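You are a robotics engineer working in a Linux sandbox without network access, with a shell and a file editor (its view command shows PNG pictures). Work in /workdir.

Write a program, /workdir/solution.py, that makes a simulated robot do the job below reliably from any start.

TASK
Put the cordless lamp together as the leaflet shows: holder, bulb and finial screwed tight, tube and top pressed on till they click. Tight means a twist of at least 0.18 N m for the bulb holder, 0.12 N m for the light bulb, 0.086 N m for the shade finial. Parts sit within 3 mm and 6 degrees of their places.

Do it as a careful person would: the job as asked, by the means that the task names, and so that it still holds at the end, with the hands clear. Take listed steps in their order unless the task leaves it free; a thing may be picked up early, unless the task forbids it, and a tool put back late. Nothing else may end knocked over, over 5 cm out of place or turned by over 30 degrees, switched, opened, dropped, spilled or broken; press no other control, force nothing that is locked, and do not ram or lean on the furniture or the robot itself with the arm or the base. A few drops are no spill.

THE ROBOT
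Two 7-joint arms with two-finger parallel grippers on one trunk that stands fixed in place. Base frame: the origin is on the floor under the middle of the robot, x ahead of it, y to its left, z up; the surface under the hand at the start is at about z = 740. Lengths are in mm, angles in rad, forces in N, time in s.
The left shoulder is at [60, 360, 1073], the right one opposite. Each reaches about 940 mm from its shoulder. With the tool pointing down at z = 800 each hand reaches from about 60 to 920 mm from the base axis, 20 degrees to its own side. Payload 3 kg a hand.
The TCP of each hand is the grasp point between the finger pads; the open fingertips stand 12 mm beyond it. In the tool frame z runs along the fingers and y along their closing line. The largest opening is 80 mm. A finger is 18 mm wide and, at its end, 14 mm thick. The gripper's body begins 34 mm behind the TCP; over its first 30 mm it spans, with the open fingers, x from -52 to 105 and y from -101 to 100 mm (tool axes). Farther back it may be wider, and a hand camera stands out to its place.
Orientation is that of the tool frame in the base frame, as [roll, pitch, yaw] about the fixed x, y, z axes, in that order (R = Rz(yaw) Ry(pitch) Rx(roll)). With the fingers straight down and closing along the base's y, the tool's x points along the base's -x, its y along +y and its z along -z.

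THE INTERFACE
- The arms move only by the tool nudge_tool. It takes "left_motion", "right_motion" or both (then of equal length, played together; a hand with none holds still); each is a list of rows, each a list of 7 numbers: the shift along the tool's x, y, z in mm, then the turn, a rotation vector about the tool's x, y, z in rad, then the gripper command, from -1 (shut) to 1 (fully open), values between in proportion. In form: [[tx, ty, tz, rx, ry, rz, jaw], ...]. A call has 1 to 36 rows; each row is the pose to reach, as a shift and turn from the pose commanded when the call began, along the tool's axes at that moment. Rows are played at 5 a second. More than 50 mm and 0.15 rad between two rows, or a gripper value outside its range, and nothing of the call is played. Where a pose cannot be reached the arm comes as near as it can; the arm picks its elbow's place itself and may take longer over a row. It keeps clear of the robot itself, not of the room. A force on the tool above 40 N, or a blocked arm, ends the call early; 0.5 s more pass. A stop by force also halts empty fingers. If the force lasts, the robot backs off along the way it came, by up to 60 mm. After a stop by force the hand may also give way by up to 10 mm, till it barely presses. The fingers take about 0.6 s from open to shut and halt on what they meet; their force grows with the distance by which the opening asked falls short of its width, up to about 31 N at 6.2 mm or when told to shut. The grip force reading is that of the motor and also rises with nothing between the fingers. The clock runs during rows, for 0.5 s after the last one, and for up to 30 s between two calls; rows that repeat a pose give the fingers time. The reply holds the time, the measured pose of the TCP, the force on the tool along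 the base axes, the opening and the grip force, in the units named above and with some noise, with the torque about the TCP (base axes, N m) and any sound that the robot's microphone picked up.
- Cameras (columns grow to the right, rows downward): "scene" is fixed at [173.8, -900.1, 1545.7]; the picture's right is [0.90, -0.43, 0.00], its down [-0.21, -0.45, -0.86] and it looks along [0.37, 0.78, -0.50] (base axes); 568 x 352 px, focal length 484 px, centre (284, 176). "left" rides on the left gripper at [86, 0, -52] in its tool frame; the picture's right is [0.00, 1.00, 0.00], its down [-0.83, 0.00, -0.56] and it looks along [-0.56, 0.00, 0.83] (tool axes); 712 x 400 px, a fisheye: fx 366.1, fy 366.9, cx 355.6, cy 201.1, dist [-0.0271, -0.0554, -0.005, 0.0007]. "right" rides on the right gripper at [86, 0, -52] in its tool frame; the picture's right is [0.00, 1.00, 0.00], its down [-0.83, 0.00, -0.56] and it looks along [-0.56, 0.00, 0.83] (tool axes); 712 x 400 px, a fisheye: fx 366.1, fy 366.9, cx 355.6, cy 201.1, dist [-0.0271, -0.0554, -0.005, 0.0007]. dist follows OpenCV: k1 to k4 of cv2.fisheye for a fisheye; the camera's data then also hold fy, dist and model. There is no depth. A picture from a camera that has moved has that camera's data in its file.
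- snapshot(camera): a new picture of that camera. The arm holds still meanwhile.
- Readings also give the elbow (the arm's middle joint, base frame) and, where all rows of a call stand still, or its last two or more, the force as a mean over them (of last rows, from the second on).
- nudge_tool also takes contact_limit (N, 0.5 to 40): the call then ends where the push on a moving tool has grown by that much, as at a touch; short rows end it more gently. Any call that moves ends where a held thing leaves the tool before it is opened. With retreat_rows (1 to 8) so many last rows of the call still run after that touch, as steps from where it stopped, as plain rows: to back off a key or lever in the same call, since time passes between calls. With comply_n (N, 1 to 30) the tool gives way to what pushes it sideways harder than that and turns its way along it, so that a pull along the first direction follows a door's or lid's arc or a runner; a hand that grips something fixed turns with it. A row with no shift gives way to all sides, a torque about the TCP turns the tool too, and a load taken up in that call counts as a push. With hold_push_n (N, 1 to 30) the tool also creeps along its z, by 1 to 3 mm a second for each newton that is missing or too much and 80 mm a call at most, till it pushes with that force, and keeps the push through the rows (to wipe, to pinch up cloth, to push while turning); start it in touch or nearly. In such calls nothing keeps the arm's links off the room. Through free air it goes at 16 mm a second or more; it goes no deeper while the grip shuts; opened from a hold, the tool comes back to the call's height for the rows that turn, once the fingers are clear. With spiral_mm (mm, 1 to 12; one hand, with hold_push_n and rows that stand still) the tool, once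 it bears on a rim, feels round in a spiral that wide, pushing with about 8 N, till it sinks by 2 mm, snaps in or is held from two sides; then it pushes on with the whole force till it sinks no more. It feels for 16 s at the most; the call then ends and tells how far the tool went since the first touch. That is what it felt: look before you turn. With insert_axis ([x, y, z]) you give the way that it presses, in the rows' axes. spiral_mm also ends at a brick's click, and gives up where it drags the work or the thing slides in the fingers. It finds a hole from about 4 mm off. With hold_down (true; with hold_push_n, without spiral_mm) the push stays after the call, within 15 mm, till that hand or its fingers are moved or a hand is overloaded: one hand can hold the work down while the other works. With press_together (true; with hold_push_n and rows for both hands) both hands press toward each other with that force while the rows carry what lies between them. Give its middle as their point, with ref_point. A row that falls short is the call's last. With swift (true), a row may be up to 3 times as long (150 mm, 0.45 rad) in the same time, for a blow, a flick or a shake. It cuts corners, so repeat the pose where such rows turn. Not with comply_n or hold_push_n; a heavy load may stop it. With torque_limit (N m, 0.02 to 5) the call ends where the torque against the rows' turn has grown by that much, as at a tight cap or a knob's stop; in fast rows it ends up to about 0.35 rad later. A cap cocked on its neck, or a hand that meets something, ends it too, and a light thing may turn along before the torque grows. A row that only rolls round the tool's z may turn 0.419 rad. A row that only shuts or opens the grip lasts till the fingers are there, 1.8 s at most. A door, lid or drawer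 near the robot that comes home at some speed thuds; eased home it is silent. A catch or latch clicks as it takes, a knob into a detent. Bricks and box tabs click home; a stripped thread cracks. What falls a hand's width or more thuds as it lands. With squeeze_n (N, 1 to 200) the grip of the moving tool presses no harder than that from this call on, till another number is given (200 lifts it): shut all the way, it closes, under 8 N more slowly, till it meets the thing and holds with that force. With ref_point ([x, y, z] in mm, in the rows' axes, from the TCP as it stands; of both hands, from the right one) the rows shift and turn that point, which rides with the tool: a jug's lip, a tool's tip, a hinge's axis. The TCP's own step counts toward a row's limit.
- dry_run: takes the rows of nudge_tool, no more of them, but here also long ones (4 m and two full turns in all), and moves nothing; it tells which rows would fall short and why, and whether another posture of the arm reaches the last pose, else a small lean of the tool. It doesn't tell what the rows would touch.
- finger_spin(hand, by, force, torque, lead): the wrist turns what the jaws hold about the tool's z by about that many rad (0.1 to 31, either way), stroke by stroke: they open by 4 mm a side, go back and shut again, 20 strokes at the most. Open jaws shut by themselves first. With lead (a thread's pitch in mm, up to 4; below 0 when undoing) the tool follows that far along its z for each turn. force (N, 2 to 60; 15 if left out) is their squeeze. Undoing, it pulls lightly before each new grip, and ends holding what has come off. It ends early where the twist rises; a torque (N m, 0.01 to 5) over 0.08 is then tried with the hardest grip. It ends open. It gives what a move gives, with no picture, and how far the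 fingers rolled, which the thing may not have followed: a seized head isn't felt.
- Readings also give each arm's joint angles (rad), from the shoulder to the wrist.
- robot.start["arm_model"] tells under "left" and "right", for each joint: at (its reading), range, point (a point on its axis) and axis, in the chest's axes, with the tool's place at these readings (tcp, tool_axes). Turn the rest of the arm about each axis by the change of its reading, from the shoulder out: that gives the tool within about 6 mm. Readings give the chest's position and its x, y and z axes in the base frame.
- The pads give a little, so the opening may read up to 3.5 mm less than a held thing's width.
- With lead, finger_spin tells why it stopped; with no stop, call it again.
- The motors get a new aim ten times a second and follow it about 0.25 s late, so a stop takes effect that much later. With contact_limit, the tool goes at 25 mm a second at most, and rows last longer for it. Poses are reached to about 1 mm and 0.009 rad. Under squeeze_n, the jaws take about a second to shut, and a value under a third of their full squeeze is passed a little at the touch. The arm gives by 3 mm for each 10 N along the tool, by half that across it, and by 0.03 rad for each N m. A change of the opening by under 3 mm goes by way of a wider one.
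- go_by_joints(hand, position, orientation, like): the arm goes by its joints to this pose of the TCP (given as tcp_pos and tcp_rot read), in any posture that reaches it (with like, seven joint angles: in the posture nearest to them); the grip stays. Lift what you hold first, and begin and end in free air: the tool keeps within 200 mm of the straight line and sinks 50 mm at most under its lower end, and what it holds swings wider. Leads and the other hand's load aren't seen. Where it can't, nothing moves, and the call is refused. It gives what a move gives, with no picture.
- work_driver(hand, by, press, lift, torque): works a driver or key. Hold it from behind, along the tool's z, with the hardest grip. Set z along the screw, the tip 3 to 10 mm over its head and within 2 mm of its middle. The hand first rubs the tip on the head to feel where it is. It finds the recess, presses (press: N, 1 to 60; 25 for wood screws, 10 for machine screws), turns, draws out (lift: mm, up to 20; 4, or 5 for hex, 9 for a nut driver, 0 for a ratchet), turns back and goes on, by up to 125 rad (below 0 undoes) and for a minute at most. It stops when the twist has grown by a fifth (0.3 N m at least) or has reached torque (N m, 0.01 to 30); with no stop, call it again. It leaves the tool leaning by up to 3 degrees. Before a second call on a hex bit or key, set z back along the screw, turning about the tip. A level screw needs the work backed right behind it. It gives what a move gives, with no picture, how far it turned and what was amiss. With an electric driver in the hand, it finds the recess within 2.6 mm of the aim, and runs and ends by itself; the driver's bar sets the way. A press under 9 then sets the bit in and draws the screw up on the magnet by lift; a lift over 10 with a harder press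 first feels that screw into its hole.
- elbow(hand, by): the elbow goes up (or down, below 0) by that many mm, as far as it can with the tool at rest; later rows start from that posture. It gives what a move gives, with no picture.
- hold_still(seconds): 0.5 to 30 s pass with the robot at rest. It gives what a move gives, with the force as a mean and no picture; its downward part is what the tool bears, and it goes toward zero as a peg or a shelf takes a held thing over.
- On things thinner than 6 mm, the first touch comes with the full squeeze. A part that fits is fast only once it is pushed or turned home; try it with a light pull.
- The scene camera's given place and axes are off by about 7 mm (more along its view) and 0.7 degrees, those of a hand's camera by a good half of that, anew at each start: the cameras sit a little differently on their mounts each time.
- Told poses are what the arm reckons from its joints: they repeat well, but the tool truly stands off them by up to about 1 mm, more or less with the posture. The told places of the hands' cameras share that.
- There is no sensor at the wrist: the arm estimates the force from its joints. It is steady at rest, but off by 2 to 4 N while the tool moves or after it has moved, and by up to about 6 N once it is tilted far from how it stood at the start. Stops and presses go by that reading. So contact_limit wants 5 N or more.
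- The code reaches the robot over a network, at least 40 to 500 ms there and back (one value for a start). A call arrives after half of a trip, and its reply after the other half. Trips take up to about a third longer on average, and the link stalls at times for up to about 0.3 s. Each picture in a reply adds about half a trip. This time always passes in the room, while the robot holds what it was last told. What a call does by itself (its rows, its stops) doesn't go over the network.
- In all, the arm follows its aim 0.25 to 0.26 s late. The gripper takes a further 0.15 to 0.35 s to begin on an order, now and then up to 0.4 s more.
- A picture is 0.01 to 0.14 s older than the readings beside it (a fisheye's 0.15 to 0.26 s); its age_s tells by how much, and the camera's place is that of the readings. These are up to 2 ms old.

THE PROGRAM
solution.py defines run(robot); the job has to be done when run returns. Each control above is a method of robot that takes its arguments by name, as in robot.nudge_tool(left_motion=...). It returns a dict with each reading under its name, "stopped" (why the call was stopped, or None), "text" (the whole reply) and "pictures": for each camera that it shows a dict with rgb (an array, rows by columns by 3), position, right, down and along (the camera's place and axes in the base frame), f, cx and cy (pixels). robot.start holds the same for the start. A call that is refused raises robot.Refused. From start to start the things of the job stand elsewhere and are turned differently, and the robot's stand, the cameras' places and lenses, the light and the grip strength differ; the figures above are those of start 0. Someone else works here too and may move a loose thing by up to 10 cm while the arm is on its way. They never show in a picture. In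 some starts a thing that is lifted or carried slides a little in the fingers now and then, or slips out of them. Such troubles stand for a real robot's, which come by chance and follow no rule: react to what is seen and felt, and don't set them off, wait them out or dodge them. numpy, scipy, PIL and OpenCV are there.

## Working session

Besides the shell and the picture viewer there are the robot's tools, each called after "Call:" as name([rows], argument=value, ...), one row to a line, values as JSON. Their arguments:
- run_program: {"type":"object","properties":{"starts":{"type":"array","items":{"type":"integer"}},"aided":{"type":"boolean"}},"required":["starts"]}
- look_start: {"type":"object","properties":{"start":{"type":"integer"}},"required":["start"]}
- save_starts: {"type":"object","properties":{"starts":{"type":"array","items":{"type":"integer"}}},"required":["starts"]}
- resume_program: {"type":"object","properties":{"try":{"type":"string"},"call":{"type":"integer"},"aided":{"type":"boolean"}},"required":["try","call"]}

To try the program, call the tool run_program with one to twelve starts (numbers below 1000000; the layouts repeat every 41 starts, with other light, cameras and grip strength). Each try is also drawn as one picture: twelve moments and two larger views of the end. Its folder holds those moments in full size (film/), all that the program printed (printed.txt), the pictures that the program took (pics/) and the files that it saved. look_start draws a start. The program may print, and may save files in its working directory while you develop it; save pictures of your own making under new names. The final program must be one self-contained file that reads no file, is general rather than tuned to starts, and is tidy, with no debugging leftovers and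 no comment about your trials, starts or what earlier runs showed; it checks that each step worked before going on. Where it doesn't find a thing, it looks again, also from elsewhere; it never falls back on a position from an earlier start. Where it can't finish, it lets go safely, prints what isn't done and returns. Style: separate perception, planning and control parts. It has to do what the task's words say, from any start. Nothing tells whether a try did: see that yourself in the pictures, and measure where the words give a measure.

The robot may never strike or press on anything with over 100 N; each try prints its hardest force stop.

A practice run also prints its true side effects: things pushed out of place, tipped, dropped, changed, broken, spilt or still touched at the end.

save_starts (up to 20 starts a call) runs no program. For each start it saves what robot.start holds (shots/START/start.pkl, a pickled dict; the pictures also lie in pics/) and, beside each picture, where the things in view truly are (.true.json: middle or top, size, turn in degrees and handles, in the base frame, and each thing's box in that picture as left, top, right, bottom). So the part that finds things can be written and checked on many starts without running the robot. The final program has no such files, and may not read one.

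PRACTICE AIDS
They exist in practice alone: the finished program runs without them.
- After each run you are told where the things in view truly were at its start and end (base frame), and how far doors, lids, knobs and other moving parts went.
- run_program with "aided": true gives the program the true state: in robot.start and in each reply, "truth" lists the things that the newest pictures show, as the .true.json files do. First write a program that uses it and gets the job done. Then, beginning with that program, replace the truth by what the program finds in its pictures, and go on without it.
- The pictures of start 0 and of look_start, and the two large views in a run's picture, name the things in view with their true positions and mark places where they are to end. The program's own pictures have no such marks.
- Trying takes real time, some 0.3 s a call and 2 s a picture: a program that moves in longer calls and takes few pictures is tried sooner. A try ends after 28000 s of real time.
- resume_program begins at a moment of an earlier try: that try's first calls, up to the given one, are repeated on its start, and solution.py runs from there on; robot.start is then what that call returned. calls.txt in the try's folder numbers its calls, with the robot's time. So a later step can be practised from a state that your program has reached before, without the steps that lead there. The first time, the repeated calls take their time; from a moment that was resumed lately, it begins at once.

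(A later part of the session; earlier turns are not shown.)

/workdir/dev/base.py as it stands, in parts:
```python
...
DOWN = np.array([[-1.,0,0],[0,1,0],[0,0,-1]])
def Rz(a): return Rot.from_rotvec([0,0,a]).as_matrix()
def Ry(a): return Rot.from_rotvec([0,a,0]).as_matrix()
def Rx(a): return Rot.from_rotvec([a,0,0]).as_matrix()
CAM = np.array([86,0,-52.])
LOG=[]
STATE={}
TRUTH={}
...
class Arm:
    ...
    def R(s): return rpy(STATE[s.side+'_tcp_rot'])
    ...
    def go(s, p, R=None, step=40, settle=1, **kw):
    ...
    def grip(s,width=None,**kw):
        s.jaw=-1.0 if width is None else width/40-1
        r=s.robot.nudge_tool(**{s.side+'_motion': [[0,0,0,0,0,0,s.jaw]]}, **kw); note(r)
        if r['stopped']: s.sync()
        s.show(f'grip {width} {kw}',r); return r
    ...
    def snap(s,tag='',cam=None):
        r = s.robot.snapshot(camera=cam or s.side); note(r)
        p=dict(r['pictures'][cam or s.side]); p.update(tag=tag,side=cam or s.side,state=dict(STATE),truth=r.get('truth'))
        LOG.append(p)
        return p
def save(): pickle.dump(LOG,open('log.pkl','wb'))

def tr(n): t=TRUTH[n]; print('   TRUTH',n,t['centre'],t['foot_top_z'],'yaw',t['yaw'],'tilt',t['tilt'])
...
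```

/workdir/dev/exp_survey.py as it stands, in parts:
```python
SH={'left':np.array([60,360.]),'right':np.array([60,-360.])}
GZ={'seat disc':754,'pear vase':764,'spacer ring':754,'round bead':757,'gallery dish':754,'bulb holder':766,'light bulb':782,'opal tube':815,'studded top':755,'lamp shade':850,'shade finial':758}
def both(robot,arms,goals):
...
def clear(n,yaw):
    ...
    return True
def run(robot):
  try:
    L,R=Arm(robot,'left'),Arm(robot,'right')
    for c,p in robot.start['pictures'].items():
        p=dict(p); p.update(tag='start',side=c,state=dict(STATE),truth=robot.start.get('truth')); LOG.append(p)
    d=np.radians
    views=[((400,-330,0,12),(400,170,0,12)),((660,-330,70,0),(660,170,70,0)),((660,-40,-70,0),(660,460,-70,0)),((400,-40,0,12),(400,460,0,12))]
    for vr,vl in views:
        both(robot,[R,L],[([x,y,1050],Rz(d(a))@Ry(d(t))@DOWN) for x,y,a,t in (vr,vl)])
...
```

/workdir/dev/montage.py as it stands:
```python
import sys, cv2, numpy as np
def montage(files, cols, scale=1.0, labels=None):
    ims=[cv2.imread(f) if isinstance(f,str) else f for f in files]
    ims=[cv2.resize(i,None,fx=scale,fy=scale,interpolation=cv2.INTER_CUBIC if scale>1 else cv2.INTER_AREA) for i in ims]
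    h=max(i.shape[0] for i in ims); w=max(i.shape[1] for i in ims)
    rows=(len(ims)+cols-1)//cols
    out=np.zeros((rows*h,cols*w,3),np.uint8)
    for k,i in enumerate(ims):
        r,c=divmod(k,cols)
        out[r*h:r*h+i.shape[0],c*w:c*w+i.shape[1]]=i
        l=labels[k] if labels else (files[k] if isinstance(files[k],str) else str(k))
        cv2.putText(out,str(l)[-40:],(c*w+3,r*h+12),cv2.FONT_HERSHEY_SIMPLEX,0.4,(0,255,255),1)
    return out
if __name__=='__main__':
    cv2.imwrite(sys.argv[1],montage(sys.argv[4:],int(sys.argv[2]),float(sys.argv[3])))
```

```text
[161.5] right go [ 443. -234.  781.] {'contact_limit': 6} -> [ 444.2 -233.3  781.6] F [-1.2, 0.0, 0.8] T [0.01, -0.06, -0.02] w 32.8 32.3 stopped in row 6 (right hand): the force on the tool changed by as much as was asked; the commanded pose now lies on the row's line, as far along as the tool got ["stopped in row 6 (right hand): the force on the tool changed by as much as was asked; the commanded pose now lies on the row's line, as far along as the tool got"]
[163.4] right grip 80 {} -> [ 444.2 -233.3  781.6] F [-1.4, 0.1, 0.2] T [-0.01, -0.05, -0.05] w 80.0 0.0 None []
[165.4] right go [ 444.2 -233.3  960. ] {} -> [ 443.3 -233.8  959.5] F [-0.8, -2.2, -2.9] T [0.26, 0.11, -0.09] w 80.0 0.1 None []
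   TRUTH light bulb [445.0, -233.0, 770.0] [740.0, 801.0] yaw -72.0 tilt 0
[168.1] right go [ 400. -360. 1050.] {} -> [ 400.4 -360.3 1050.2] F [-0.5, -1.0, -0.6] T [0.3, 0.13, 0.07] w 80.0 0.1 None []

start 8: the program ran to its end; ended at 166 s after 133 calls; force stops 0; side effects: none; picture: runs/011_start8/film.png
truly, at the start (base frame, mm): seat disc middle [431.0, 178.0, 747.0], turned 103.0 degrees; pear vase middle [650.0, 585.0, 769.0], turned 161.0 degrees; spacer ring middle [751.0, 386.0, 745.0], turned 128.0 degrees; round bead middle [649.0, 22.0, 757.0], turned -89.0 degrees; gallery dish middle [614.0, 295.0, 747.0], turned -131.0 degrees; lamp shade middle [824.0, -205.0, 794.0], turned 19.0 degrees; bulb holder middle [598.0, 421.0, 756.0], turned -85.0 degrees; light bulb middle [600.0, -81.0, 770.0], turned 157.0 degrees; opal tube middle [560.0, 147.0, 785.0], turned 162.0 degrees; studded top middle [448.0, -50.0, 762.0], turned -169.0 degrees; shade finial middle [470.0, 57.0, 754.0], turned 112.0 degrees; lamp foot middle [678.0, 150.0, 816.0], turned -90.0 degrees; espresso cup middle [660.0, -350.0, 768.0], turned -90.0 degrees
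truly, at the end (base frame, mm): seat disc middle [432.0, 178.0, 747.0], turned 109.0 degrees; pear vase middle [650.0, 585.0, 769.0], turned 161.0 degrees; spacer ring middle [751.0, 386.0, 745.0], turned 128.0 degrees; round bead middle [649.0, 22.0, 757.0], turned -89.0 degrees; gallery dish middle [614.0, 295.0, 747.0], turned -130.0 degrees; lamp shade middle [824.0, -205.0, 794.0], turned 19.0 degrees; bulb holder middle [598.0, 421.0, 756.0], turned -82.0 degrees; light bulb middle [600.0, -82.0, 770.0], turned 157.0 degrees; opal tube middle [560.0, 147.0, 785.0], turned 162.0 degrees; studded top middle [448.0, -49.0, 762.0], turned -169.0 degrees; shade finial middle [470.0, 57.0, 754.0], turned 112.0 degrees; espresso spoon middle [557.0, -437.0, 755.0], turned -90.0 degrees; espresso spoon middle [593.0, -437.0, 755.0], turned -90.0 degrees; espresso cup middle [660.0, -350.0, 768.0], turned -90.0 degrees; espresso cup middle [660.0, -456.0, 768.0], turned -90.0 degrees
05] w 80.1 0.0 None []
   TRUTH pear vase [650.0, 585.0, 769.0] [740.0, 798.0] yaw 161.0 tilt 0
[141.5] left go [ 400.  360. 1050.] {} -> [ 400.3  359.9 1050.6] F [-0.7, -2.0, 0.5] T [0.14, -0.02, 0.0] w 80.1 0.1 None []
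[143.5] left go [431. 178. 960.] {} -> [431.7 177.8 960.1] F [-1.6, -1.9, 0.0] T [0.04, -0.18, 0.09] w 80.1 0.0 None []
   TRUTH seat disc [431.0, 178.0, 747.0] [740.0, 753.0] yaw 103.0 tilt 0
[145.6] left go [431. 178. 783.] {} -> [431.5 178.1 783.6] F [-0.8, -2.4, -0.1] T [0.08, -0.06, 0.06] w 80.1 0.0 None []
   TRUTH seat disc [431.0, 178.0, 747.0] [740.0, 753.0] yaw 103.0 tilt 0
[147.1] left go [431. 178. 754.] {} -> [430.9 178.2 754. ] F [-0.3, 0.5, 0.4] T [-0.12, 0.02, -0.11] w 80.1 0.1 None []
[148.9] left grip None {} -> [430.8 178.2 753.9] F [0.5, 0.7, 0.1] T [-0.1, 0.07, 0.0] w 51.8 27.0 None []
   TRUTH seat disc [431.0, 178.0, 747.0] [740.0, 753.0] yaw 103.0 tilt 0
[151.6] left go [431. 178. 990.] {} -> [430.8 178.1 989.9] F [0.9, -1.6, -0.3] T [0.11, 0.16, -0.01] w 51.8 26.3 None []
   TRUTH seat disc [431.0, 178.0, 983.0] [976.0, 989.0] yaw 103.0 tilt 0
[153.3] left go [520. 108. 990.] {} -> [520.5 108.1 990.4] F [-0.7, -2.7, 0.6] T [0.19, -0.13, 0.06] w 51.1 24.1 None []
   TRUTH seat disc [521.0, 108.0, 983.0] [976.0, 990.0] yaw 131.0 tilt 1
[155.1] left go [431. 178. 990.] {} -> [430.4 177.4 990. ] F [-1.1, -0.3, 0.3] T [-0.03, -0.09, 0.01] w 51.1 24.2 None []
[157.6] left go [431. 178. 774.] {} -> [431.  179.1 774.4] F [0.7, -2.1, 0.0] T [0.25, 0.12, -0.04] w 51.1 24.1 None []
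   TRUTH seat disc [432.0, 178.0, 767.0] [760.0, 774.0] yaw 109.0 tilt 0
[159.6] left go [431. 178. 753.] {'contact_limit': 6} -> [431.1 178.1 753.9] F [-0.2, -2.5, 1.6] T [0.23, -0.04, 0.02] w 51.1 23.8 stopped in row 6 (left hand): the force on the tool changed by as much as was asked; the commanded pose now lies on the row's line, as far along as the tool got ["stopped in row 6 (left hand): the force on the tool changed by as much as was asked; the commanded pose now lies on the row's line, as far along as the tool got"]
[160.9] left grip 80 {} -> [431.1 178.1 753.9] F [-0.1, -2.5, 1.0] T [0.23, -0.01, 0.02] w 80.1 0.1 None []
[163.2] left go [431.1 178.1 960. ] {} -> [430.5 177.7 960. ] F [-0.9, -3.7, 1.0] T [0.38, -0.1, -0.02] w 80.1 0.1 None []
   TRUTH seat disc [432.0, 178.0, 747.0] [740.0, 753.0] yaw 109.0 tilt 0
[165.5] left go [ 400.  360. 1050.] {} -> [ 400.5  359.8 1050.6] F [-0.5, -1.5, -0.5] T [0.08, -0.01, -0.08] w 80.1 0.0 None []

start 9: the program ran to its end; ended at 170 s after 121 calls; force stops 1, the hardest at 40 N; side effects: none; picture: runs/011_start9/film.png
truly, at the start (base frame, mm): seat disc middle [577.0, -14.0, 747.0], turned -56.0 degrees; pear vase middle [682.0, 285.0, 769.0], turned 89.0 degrees; spacer ring middle [651.0, 133.0, 745.0], turned 156.0 degrees; round bead middle [613.0, -107.0, 757.0], turned -25.0 degrees; gallery dish middle [778.0, 108.0, 747.0], turned 100.0 degrees; lamp shade middle [829.0, -394.0, 794.0], turned -83.0 degrees; bulb holder middle [761.0, 378.0, 756.0], turned 115.0 degrees; light bulb middle [518.0, -156.0, 770.0], turned -103.0 degrees; opal tube middle [840.0, -12.0, 785.0], turned 112.0 degrees; studded top middle [616.0, -262.0, 762.0], turned -159.0 degrees; shade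 finial middle [689.0, -345.0, 754.0], turned 7.0 degrees; lamp foot middle [728.0, -50.0, 816.0], turned -90.0 degrees
truly, at the end (base frame, mm): seat disc middle [577.0, -13.0, 747.0], turned -56.0 degrees; pear vase middle [682.0, 285.0, 769.0], turned 89.0 degrees; spacer ring middle [652.0, 133.0, 745.0], turned 155.0 degrees; round bead middle [613.0, -107.0, 757.0], turned -25.0 degrees; gallery dish middle [778.0, 108.0, 747.0], turned 100.0 degrees; lamp shade middle [829.0, -394.0, 794.0], turned -83.0 degrees; bulb holder middle [761.0, 378.0, 756.0], turned 115.0 degrees; light bulb middle [518.0, -156.0, 770.0], turned -103.0 degrees; opal tube middle [840.0, -12.0, 785.0], turned 112.0 degrees; studded top middle [698.0, -291.0, 762.0], turned -158.0 degrees; shade finial middle [689.0, -345.0, 754.0], turned 7.0 degrees
3 284.9 763.9] F [-1.0, -0.4, 1.1] T [0.12, -0.18, 0.21] w 56.2 26.8 None []
[137.6] left grip 80 {} -> [682.3 284.8 763.7] F [-0.4, -0.1, 1.4] T [0.02, -0.01, 0.29] w 79.9 0.2 None []
[139.5] left go [682.12 284.96 960.  ] {} -> [681.9 285.4 959.7] F [0.6, -0.2, -0.2] T [-0.04, -0.1, -0.07] w 79.9 0.1 None []
   TRUTH pear vase [682.0, 285.0, 769.0] [740.0, 798.0] yaw 89.0 tilt 0
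[142.4] left go [ 400.  360. 1050.] {} -> [ 400.1  359.7 1049.8] F [0.7, 0.9, 1.9] T [-0.09, 0.1, 0.22] w 79.9 0.1 None []
[145.6] right go [577. -14. 960.] {} -> [576.3 -14.1 958.8] F [-0.5, 0.7, 0.7] T [-0.06, -0.06, 0.13] w 79.9 0.0 None []
   TRUTH seat disc [577.0, -14.0, 747.0] [740.0, 753.0] yaw -56.0 tilt 0
[147.9] right go [577. -14. 783.] {} -> [577.2 -13.9 782.6] F [-0.5, 0.4, -0.4] T [-0.13, -0.11, 0.21] w 79.9 0.2 None []
   TRUTH seat disc [577.0, -14.0, 747.0] [740.0, 753.0] yaw -56.0 tilt 0
[149.6] right go [577. -14. 754.] {} -> [577.6 -13.9 754.3] F [-1.3, 0.1, 0.6] T [-0.07, -0.13, 0.17] w 79.9 0.1 None []
[151.9] right grip None {} -> [577.5 -14.2 753.5] F [-1.2, 0.0, 0.1] T [-0.05, -0.11, 0.13] w 53.3 27.4 None []
   TRUTH seat disc [577.0, -14.0, 747.0] [740.0, 753.0] yaw -56.0 tilt 0
[154.4] right go [577. -14. 990.] {} -> [576.5 -14.3 990.1] F [-0.5, -0.7, 0.1] T [0.02, -0.03, 0.22] w 53.3 27.5 None []
   TRUTH seat disc [576.0, -14.0, 983.0] [977.0, 990.0] yaw -56.0 tilt 0
[156.5] right go [ 520. -108.  990.] {} -> [ 520.1 -108.3  989.4] F [-1.8, -0.1, -0.7] T [0.01, -0.1, 0.03] w 53.3 27.7 None []
   TRUTH seat disc [520.0, -108.0, 982.0] [976.0, 989.0] yaw -34.0 tilt 0
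[158.8] right go [577. -14. 990.] {} -> [576.7 -13.7 989.9] F [-0.9, 0.2, 0.1] T [-0.29, -0.22, 0.08] w 53.3 26.5 None []
[161.0] right go [577. -14. 774.] {} -> [576.8 -13.7 774.1] F [-0.8, -0.2, -0.8] T [0.11, -0.13, 0.06] w 53.3 27.2 None []
   TRUTH seat disc [577.0, -14.0, 767.0] [760.0, 773.0] yaw -56.0 tilt 0
[163.3] right go [577. -14. 753.] {'contact_limit': 6} -> [577.1 -13.8 753.5] F [-0.8, -0.5, -1.2] T [-0.06, -0.01, 0.12] w 53.3 26.9 None []
[164.7] right grip 80 {} -> [577.2 -13.7 752.5] F [-0.5, -1.0, -1.9] T [-0.01, -0.03, 0.16] w 79.9 0.0 None []
[166.8] right go [577.04 -13.92 960.  ] {} -> [577.2 -15.  960.1] F [-1.9, -0.4, -0.1] T [-0.06, -0.23, 0.09] w 79.9 0.1 None []
   TRUTH seat disc [577.0, -13.0, 747.0] [740.0, 753.0] yaw -56.0 tilt 0
[170.2] right go [ 400. -360. 1050.] {} -> [ 399.9 -360.2 1048.6] F [-0.7, -1.6, -0.7] T [0.17, -0.04, 0.06] w 79.9 0.0 None []
```

```bash
cd /workdir; cat > dev/slides.py <<'E'
import sys,pickle,numpy as np,glob
from scipy.spatial.transform import Rotation as Rot
np.set_printoptions(precision=1,suppress=True)
for d in sys.argv[1:]:
    L=pickle.load(open(d+'/log.pkl','rb')); ref=None
    for i,p in enumerate(L):
        *n,ph=p['tag'].split(); n=' '.join(n)
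        if ph not in('gripped','lifted','carried','back','left'): continue
        t=[t for t in p['truth'] if t['name']==n]
        s=p['state']; h=p['side']
        if not t: print(d,i,n,ph,'not seen',s[h+'_gripper_width']); continue
        t=t[0]; R=Rot.from_euler('xyz',s[h+'_tcp_rot']).as_matrix(); q=R.T@(np.array(t['centre'])-s[h+'_tcp_pos'])
        if ph=='gripped': ref=q; w0=s[h+'_gripper_width']; print('   ',d[-2:],n,'w',w0,s[h+'_grasp_force'],q) if '-v' in sys.argv else 0
        elif ph=='left':
            if t['tilt']>1: print(d,i,n,ph,t['centre'],t['tilt'])
        elif np.abs(q-ref).max()>1.8 or t['tilt']>1: print(d,i,n,ph,q-ref,'tilt',t['tilt'],'w',w0,s[h+'_gripper_width'],t['centre'])
E
python3 dev/slides.py runs/011_start?; grep -n -B3 -A3 "above 40\|40 N" runs/011_start{1,4,9}/printed.txt | cut -c1-420 | head -60
```

```text
runs/011_start0 31 shade finial lifted [-22.2 -51.7 217.7] tilt 90 w 22.9 0.0 [562.0, -80.0, 752.0]
runs/011_start0 32 shade finial left [562.0, -80.0, 752.0] 90
runs/011_start2 33 round bead back [0.1 0.5 1.2] tilt 5 w 39.9 39.2 [722.0, 516.0, 775.0]
runs/011_start8 33 gallery dish back [-0.1  0.4  6.4] tilt 0 w 57.4 57.4 [614.0, 295.0, 761.0]
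runs/011_start1/printed.txt-4-[5.4] left both -> [ 661.   169.7 1047.7] F [-1.2, -1.5, 3.0] T [0.18, -0.16, 0.11] w 80.0 0.0 None []
runs/011_start1/printed.txt-5-[10.5] right both -> [ 659.8  -40.8 1050.6] F [-0.5, 0.5, 0.6] T [0.05, -0.17, 0.19] w 80.0 0.1 None []
runs/011_start1/printed.txt-6-[10.5] left both -> [ 659.2  447.3 1049.1] F [-8.1, -29.0, -3.5] T [1.62, -0.83, 1.63] w 80.0 0.0 None []
runs/011_start1/printed.txt:7:[12.3] right both -> [ 641.2  -39.6 1051.4] F [0.0, 0.0, 1.4] T [0.15, -0.16, 0.0] w 80.0 0.1 stopped in row 2 (left hand): the force on the tool passed its limit at 40 N (the readings are from after the stop); the commanded pose is now the measured one ['stopped in row 2 (left hand): the force on the tool passed its limit at 40 N (the readings are from after the stop); the commanded pos
runs/011_start1/printed.txt:8:[12.3] left both -> [ 646.4  450.2 1052.1] F [-3.5, -4.8, 2.6] T [0.35, -0.34, 0.16] w 80.0 0.1 stopped in row 2 (left hand): the force on the tool passed its limit at 40 N (the readings are from after the stop); the commanded pose is now the measured one ['stopped in row 2 (left hand): the force on the tool passed its limit at 40 N (the readings are from after the stop); the commanded p
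runs/011_start1/printed.txt-9-[15.6] right both -> [ 400.6 -330.1 1050.1] F [0.5, 1.1, 0.8] T [0.03, -0.01, 0.1] w 80.0 0.1 None []
runs/011_start1/printed.txt-10-[15.6] left both -> [ 400.5  399.3 1051. ] F [-1.9, -2.8, 0.8] T [0.26, -0.25, 0.01] w 80.0 0.0 None []
runs/011_start1/printed.txt-11-[17.9] right go [ 572. -185.  960.] {} -> [ 572.1 -184.6  959.5] F [-0.7, -1.1, 0.8] T [0.28, -0.22, 0.11] w 80.0 0.0 None []
--
runs/011_start4/printed.txt-4-[5.0] left both -> [ 660.2  169.5 1049.7] F [-0.2, -0.3, 1.0] T [-0.06, -0.07, -0.15] w 80.0 0.1 None []
runs/011_start4/printed.txt-5-[10.0] right both -> [ 658.7  -39.6 1051. ] F [-1.0, 0.5, -1.3] T [-0.33, -0.33, 0.08] w 80.0 0.0 None []
runs/011_start4/printed.txt-6-[10.0] left both -> [ 659.3  447.1 1048. ] F [-6.8, -29.1, -4.1] T [1.6, -0.6, 1.47] w 80.0 0.0 None []
runs/011_start4/printed.txt:7:[11.5] right both -> [ 642.4  -39.9 1050.7] F [-0.2, 0.5, 0.4] T [-0.08, 0.02, -0.08] w 80.0 0.1 stopped in row 2 (left hand): the force on the tool passed its limit at 40 N (the readings are from after the stop); the commanded pose is now the measured one ['stopped in row 2 (left hand): the force on the tool passed its limit at 40 N (the readings are from after the stop); the commanded 
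runs/011_start4/printed.txt:8:[11.5] left both -> [ 648.5  449.1 1051. ] F [-0.8, -3.4, 1.0] T [0.2, -0.11, -0.06] w 80.0 0.1 stopped in row 2 (left hand): the force on the tool passed its limit at 40 N (the readings are from after the stop); the commanded pose is now the measured one ['stopped in row 2 (left hand): the force on the tool passed its limit at 40 N (the readings are from after the stop); the commanded p
runs/011_start4/printed.txt-9-[14.7] right both -> [ 399.5 -328.9 1049.1] F [-1.1, 1.3, -1.3] T [-0.32, -0.17, 0.14] w 80.0 0.2 None []
runs/011_start4/printed.txt-10-[14.7] left both -> [ 400.4  400.7 1049.3] F [-0.1, -0.9, 0.6] T [-0.03, 0.12, -0.05] w 80.0 0.1 None []
runs/011_start4/printed.txt-11-[17.4] right go [456.  -8. 960.] {} -> [456.   -7.7 959.7] F [-0.8, 1.2, -0.4] T [-0.23, -0.08, 0.02] w 80.0 0.0 None []
--
runs/011_start9/printed.txt-4-[5.4] left both -> [ 660.5  169.8 1049.3] F [-0.1, -1.6, 1.6] T [0.09, -0.11, -0.02] w 79.9 0.0 None []
runs/011_start9/printed.txt-5-[10.9] right both -> [ 659.4  -40.  1048.9] F [-0.6, 0.9, 0.5] T [-0.23, -0.29, 0.19] w 79.9 0.0 None []
runs/011_start9/printed.txt-6-[10.9] left both -> [ 660.2  446.9 1047. ] F [-7.1, -27.8, -4.0] T [1.5, -0.7, 1.43] w 79.9 0.1 None []
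runs/011_start9/printed.txt:7:[12.7] right both -> [ 643.  -42. 1048.] F [-1.3, -1.4, 0.0] T [0.0, -0.21, 0.01] w 79.9 0.1 stopped in row 2 (left hand): the force on the tool passed its limit at 40 N (the readings are from after the stop); the commanded pose is now the measured one ['stopped in row 2 (left hand): the force on the tool passed its limit at 40 N (the readings are from after the stop); the commanded pose
runs/011_start9/printed.txt:8:[12.7] left both -> [ 648.7  448.3 1049.4] F [-1.5, -3.2, 2.0] T [0.13, -0.21, -0.29] w 79.9 0.0 stopped in row 2 (left hand): the force on the tool passed its limit at 40 N (the readings are from after the stop); the commanded pose is now the measured one ['stopped in row 2 (left hand): the force on the tool passed its limit at 40 N (the readings are from after the stop); the commanded 
runs/011_start9/printed.txt-9-[16.4] right both -> [ 400.3 -328.2 1049.3] F [-1.5, -0.8, -1.2] T [0.18, 0.04, 0.21] w 79.9 0.0 None []
runs/011_start9/printed.txt-10-[16.4] left both -> [ 401.2  401.5 1050.2] F [-0.1, -1.2, 0.6] T [0.2, -0.13, -0.09] w 79.9 0.1 None []
runs/011_start9/printed.txt-11-[18.8] right go [ 616. -262.  960.] {} -> [ 616.9 -262.1  961.1] F [-1.5, -1.5, -0.1] T [0.1, -0.25, 0.16] w 79.9 0.0 None []
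```

```bash
cd /workdir; grep -n -A14 "finial" runs/011_start0/printed.txt | cut -c1-330 | head -24; for s in 0 1 2 3 4 5 6 7 8 9; do echo $s $(grep -A1 "grip None" runs/011_start$s/printed.txt | grep -o " w [0-9.]* [0-9.]*\|TRUTH [a-z]* [a-z]*" | tr '\n' ' ' | sed 's/TRUTH//g'); done
```

```text
50:   TRUTH shade finial [540.0, -30.0, 754.0] [740.0, 768.0] yaw -128.0 tilt 0
51-[72.2] right go [540. -30. 798.] {} -> [540.6 -29.4 798.7] F [0.6, -0.1, 1.6] T [-0.2, -0.1, -0.2] w 79.9 0.2 None []
52:   TRUTH shade finial [540.0, -30.0, 754.0] [740.0, 768.0] yaw -128.0 tilt 0
53-[73.8] right go [540. -30. 758.] {} -> [540.1 -29.3 758.2] F [1.9, 1.2, 1.2] T [-0.3, 0.18, 0.08] w 79.9 0.0 None []
54-[75.4] right grip None {} -> [540.1 -29.4 758. ] F [1.8, 0.8, 1.2] T [-0.28, 0.16, 0.02] w 22.9 31.4 None []
55:   TRUTH shade finial [540.0, -29.0, 754.0] [740.0, 768.0] yaw -127.0 tilt 0
56-[77.7] right go [540. -30. 990.] {} -> [538.8 -29.9 973.9] F [0.6, -0.3, 0.7] T [-0.14, -0.01, -0.09] w 0.0 24.8 stopped in row 7 (right hand): the held thing left the tool; the commanded pose is now the measured one ['stopped in row 7 (right hand): the held thing left the tool; the commanded pose is now the measured one']
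57:   TRUTH shade finial [562.0, -80.0, 752.0] [738.0, 766.0] yaw 85.0 tilt 90
58-[79.6] right grip 80 {} -> [539.  -29.8 972.4] F [1.1, -0.9, 0.7] T [0.0, -0.1, -0.11] w 79.5 0.1 None []
59-[80.6] right go [538.8 -29.9 960. ] {} -> [539.2 -29.4 958.9] F [1.0, 0.4, 1.6] T [-0.1, 0.07, 0.16] w 79.5 0.0 None []
60:   TRUTH shade finial [562.0, -80.0, 752.0] [738.0, 766.0] yaw 85.0 tilt 90
61-[83.7] right go [ 400. -360. 1050.] {} -> [ 400.1 -359.7 1049.5] F [-0.7, 2.1, 1.3] T [-0.27, -0.11, -0.15] w 79.5 0.1 None []
62-[86.3] left go [624. 101. 960.] {} -> [624.1 101.2 959.2] F [-0.1, 1.3, -1.5] T [-0.28, 0.11, 0.03] w 79.9 0.1 None []
63-   TRUTH light bulb [624.0, 101.0, 770.0] [740.0, 801.0] yaw 5.0 tilt 0
64-[88.1] left go [624. 101. 831.] {} -> [624.3 101.3 830.9] F [-1.4, 0.3, -0.8] T [0.0, -0.04, 0.0] w 79.9 0.1 None []
65-   TRUTH light bulb [624.0, 101.0, 770.0] [740.0, 801.0] yaw 5.0 tilt 0
66-[89.9] left go [624. 101. 782.] {} -> [624.5 101.2 782.4] F [-1.2, 0.4, -1.0] T [0.02, -0.02, -0.02] w 79.9 0.1 None []
67-[92.1] left grip None {} -> [624.5 101.3 782.3] F [-0.6, 0.3, -1.2] T [0.01, 0.0, 0.01] w 33.3 30.8 None []
68-   TRUTH light bulb [624.0, 101.0, 771.0] [740.0, 801.0] yaw 5.0 tilt 0
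69-[94.3] left go [624. 101. 990.] {} -> [623.7 101.4 989.6] F [-0.8, 1.2, -1.4] T [-0.09, 0.0, -0.01] w 33.3 30.5 None []
70-   TRUTH light bulb [624.0, 101.0, 978.0] [948.0, 1009.0] yaw 5.0 tilt 0
71-[96.2] left go [520. 108. 990.] {} -> [520.6 108.9 989.4] F [0.3, -0.5, -2.3] T [0.1, 0.12, -0.04] w 33.3 30.9 None []
72-   TRUTH light bulb [521.0, 109.0, 978.0] [947.0, 1008.0] yaw 28.0 tilt 0
73-[98.0] left go [624. 101. 990.] {} -> [624.4 101.2 989.7] F [-0.6, 0.5, -2.0] T [-0.08, -0.01, 0.08] w 33.3 31.5 None []
0 w 32.9 31.0 spacer ring w 39.2 30.2 round bead w 22.9 31.4 shade finial w 33.3 30.8 light bulb w 51.1 30.7 studded top w 27.0 30.8 bulb holder
1 w 33.4 30.8 light bulb w 26.9 31.3 bulb holder w 57.8 31.2 gallery dish w 22.9 31.3 shade finial w 54.8 30.7 pear vase w 50.5 31.5 studded top
2 w 52.8 44.0 seat disc w 21.0 43.8 lamp shade w 39.9 43.5 round bead w 55.6 44.2 pear vase w 31.8 43.6 spacer ring w 33.2 44.2 light bulb
3 w 55.3 36.7 pear vase w 20.7 37.3 lamp shade w 48.8 37.1 opal tube w 53.0 37.1 seat disc w 50.3 36.5 studded top w 33.3 37.3 light bulb
4 w 49.3 34.5 opal tube w 58.3 35.0 gallery dish w 32.2 35.2 spacer ring w 21.3 34.8 lamp shade w 54.9 34.7 pear vase
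5 w 58.2 38.0 gallery dish w 55.8 38.2 pear vase w 40.8 37.3 round bead w 21.2 38.0 lamp shade w 33.2 37.9 light bulb w 49.2 37.9 opal tube
6 w 33.1 26.7 light bulb w 21.4 27.1 lamp shade w 27.0 27.6 bulb holder w 41.0 26.1 round bead w 33.0 26.7 spacer ring w 58.4 27.4 gallery dish
7 w 52.6 31.9 seat disc w 21.3 31.9 lamp shade w 55.5 31.9 pear vase w 26.6 31.7 bulb holder w 33.0 32.0 light bulb
8 w 32.9 26.6 light bulb w 27.3 27.2 bulb holder w 57.4 27.4 gallery dish w 50.4 27.4 studded top w 56.0 27.2 pear vase w 51.8 27.0 seat disc
9 w 33.1 26.7 light bulb w 32.9 26.8 spacer ring w 21.4 26.8 lamp shade w 56.2 26.6 pear vase w 53.3 27.4 seat disc
```

```bash
cd /workdir; python3 - <<'E'
import sys,cv2,pickle
sys.path.insert(0,'dev')
from montage import montage
L=pickle.load(open('runs/011_start1/log.pkl','rb'))
S=[p for p in L if p['tag'] in('survey','start')]
ims=[p['rgb'][...,::-1].copy() for p in S]
L0=pickle.load(open('runs/011_start0/log.pkl','rb'))
ims.append(L0[31]['rgb'][...,::-1].copy())
cv2.imwrite('view/a.png',montage(ims,3,0.9,[p['side']+str(p['state'].get(p['side']+'_tcp_pos')) for p in S]+['slip']))
for s in range(20):
    d=pickle.load(open(f'shots/{s}/start.pkl','rb')); print(s,d['left_tcp_pos'],d['right_tcp_pos'],end=' | ')
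E
```

```text
0 [405.6, 325.9, 1068.7] [558.5, 2.2, 1040.2] | 1 [636.3, 252.2, 1033.0] [491.9, -214.2, 991.7] | 2 [485.2, 362.2, 1062.7] [442.7, -531.9, 1007.1] | 3 [580.3, 320.6, 1051.6] [566.4, -217.3, 1072.3] | 4 [463.9, 282.6, 1064.7] [545.5, -199.3, 1028.4] | 5 [545.2, 436.7, 1008.6] [407.8, -43.8, 1057.6] | 6 [555.5, 238.7, 1090.8] [600.6, -134.8, 984.7] | 7 [617.6, 298.2, 994.9] [505.8, -179.2, 1018.7] | 8 [443.9, 503.9, 995.2] [483.3, -43.9, 1027.3] | 9 [591.1, 223.1, 983.9] [524.1, -181.5, 1086.4] | 10 [461.6, 381.0, 1089.2] [595.3, -136.8, 1003.2] | 11 [478.6, 359.5, 1000.0] [479.6, -74.1, 1048.7] | 12 [546.2, 436.0, 1079.3] [663.7, -104.7, 1063.9] | 13 [591.9, 331.2, 1090.0] [602.9, -167.9, 1062.6] | 14 [478.1, 407.0, 995.5] [528.0, -7.5, 1014.2] | 15 [525.6, 286.6, 1067.8] [600.4, -171.7, 996.0] | 16 [532.3, 284.3, 1042.0] [634.7, -232.2, 984.9] | 17 [414.5, 321.5, 1017.5] [478.1, -80.8, 992.8] | 18 [578.4, 354.9, 1038.8] [669.1, -158.1, 1001.2] | 19 [461.4, 278.2, 1067.1] [567.6, -185.5, 998.7] | 
```

View /workdir/view/a.png

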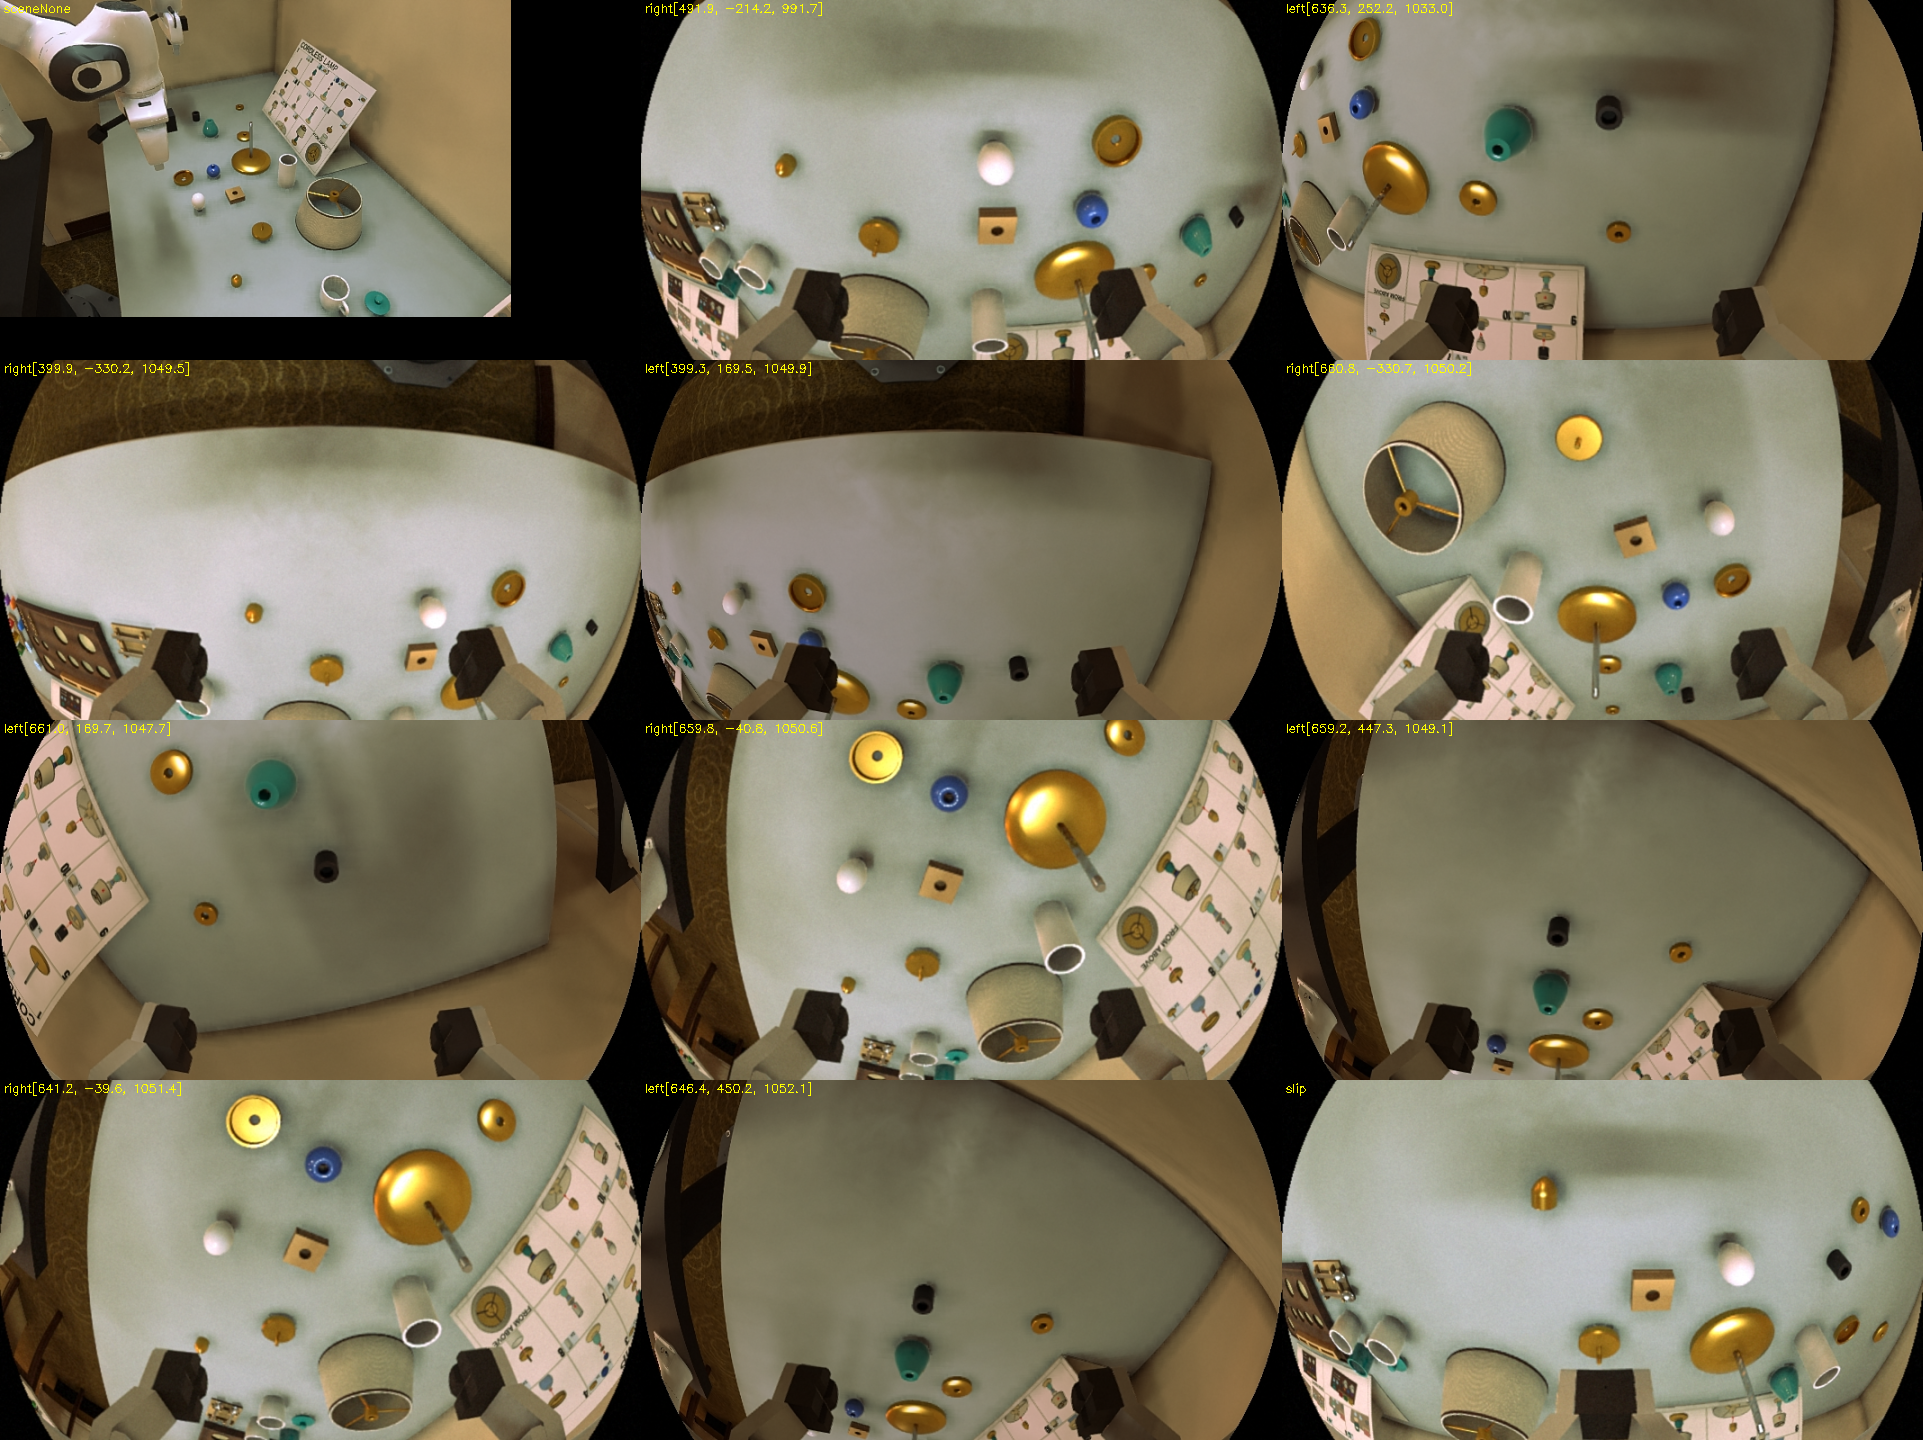

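```bash
cd /workdir; python3 - <<'E'
s=open('dev/base.py').read()
s=s.replace("CAM = np.array","import builtins\n_F=open('out.txt','w')\ndef print(*a): builtins.print(*a,file=_F,flush=True)\nCAM = np.array",1)
open('dev/base.py','w').write(s)
s=open('dev/exp_survey.py').read()
a=s.index('def run(robot)')
s=s[:a]+'''def survey(robot,L,R,tag):
    d=np.radians
    views=[((400,-300,0,5),(400,300,0,5)),((640,-330,65,0),(640,130,65,0)),((640,-30,-65,0),(640,330,-65,0)),((520,-30,0,0),(560,330,10,0))]
    for vr,vl in views:
        both(robot,[R,L],[([x,y,1050],Rz(d(a))@Ry(d(t))@DOWN) for x,y,a,t in (vr,vl)])
        R.snap(tag); L.snap(tag)
    both(robot,[R,L],[([400,-330,1050],DOWN),([400,330,1050],DOWN)])
def run(robot):
  try:
    L,R=Arm(robot,'left'),Arm(robot,'right')
    for c,p in robot.start['pictures'].items():
        p=dict(p); p.update(tag='start',side=c,state=dict(STATE),truth=robot.start.get('truth')); LOG.append(p)
    survey(robot,L,R,'survey')
    F=np.array(TRUTH['lamp foot']['centre'][:2])
    for n in GZ:
        if n not in TRUTH: continue
        c=np.array(TRUTH[n]['centre'][:2])
        a=min((L,R),key=lambda a:np.linalg.norm(c-SH[a.side]))
        if np.linalg.norm(c-SH[a.side])>775: continue
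        ys=[y for y in (0,0.5,-0.5,1,-1) if clear(n,y)]
        if not ys: continue
        yaw=ys[0]; Rg=Rz(yaw)@DOWN
        a.jaw=0.25 if n=='lamp shade' else 1
        a.go([*c,960],Rg)
        for k in range(3):
            c=np.array(TRUTH[n]['centre'][:2]); top=TRUTH[n]['foot_top_z'][1]
            a.go([*c,top+30],Rg); a.snap(n+' over'); tr(n)
            if np.linalg.norm(c-TRUTH[n]['centre'][:2])<2: break
        if not clear(n,yaw): a.go([*c,1000]); a.go([400,SH[a.side][1],1050],DOWN); continue
        r=a.go([*c,GZ[n]],Rg,step=15)
        a.grip(); a.snap(n+' gripped'); tr(n)
        up=1040 if n in('lamp shade','opal tube') else 960
        a.go([*c,up],Rg); a.snap(n+' lifted'); tr(n)
        if a.w>5:
            a.go([F[0]-120,SH[a.side][1]*0.2,up],Rz(yaw+0.4)@DOWN); a.snap(n+' carried'); tr(n)
        if a.w>5:
            a.go([*c,up],Rg)
        if a.w>5:
            a.go([*c,GZ[n]+20],Rg); a.snap(n+' back'); tr(n)
        if a.w>5:
            a.go([*c,GZ[n]-1],Rg,step=5,contact_limit=6)
            a.grip(50 if n=='lamp shade' else 80); a.go([*a.cp[:2],1000])
            a.go([400,SH[a.side][1],1050],DOWN)
        else:
            a.grip(80); a.go([*a.cp[:2],1000]); a.snap(n+' left'); a.go([400,SH[a.side][1],1050],DOWN)
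            survey(robot,L,R,'fallen'); tr(n)
  finally: save()
'''
open('dev/exp_survey.py','w').write(s)
E
cat dev/base.py dev/exp_survey.py > solution.py
```

```text
(no output)
```

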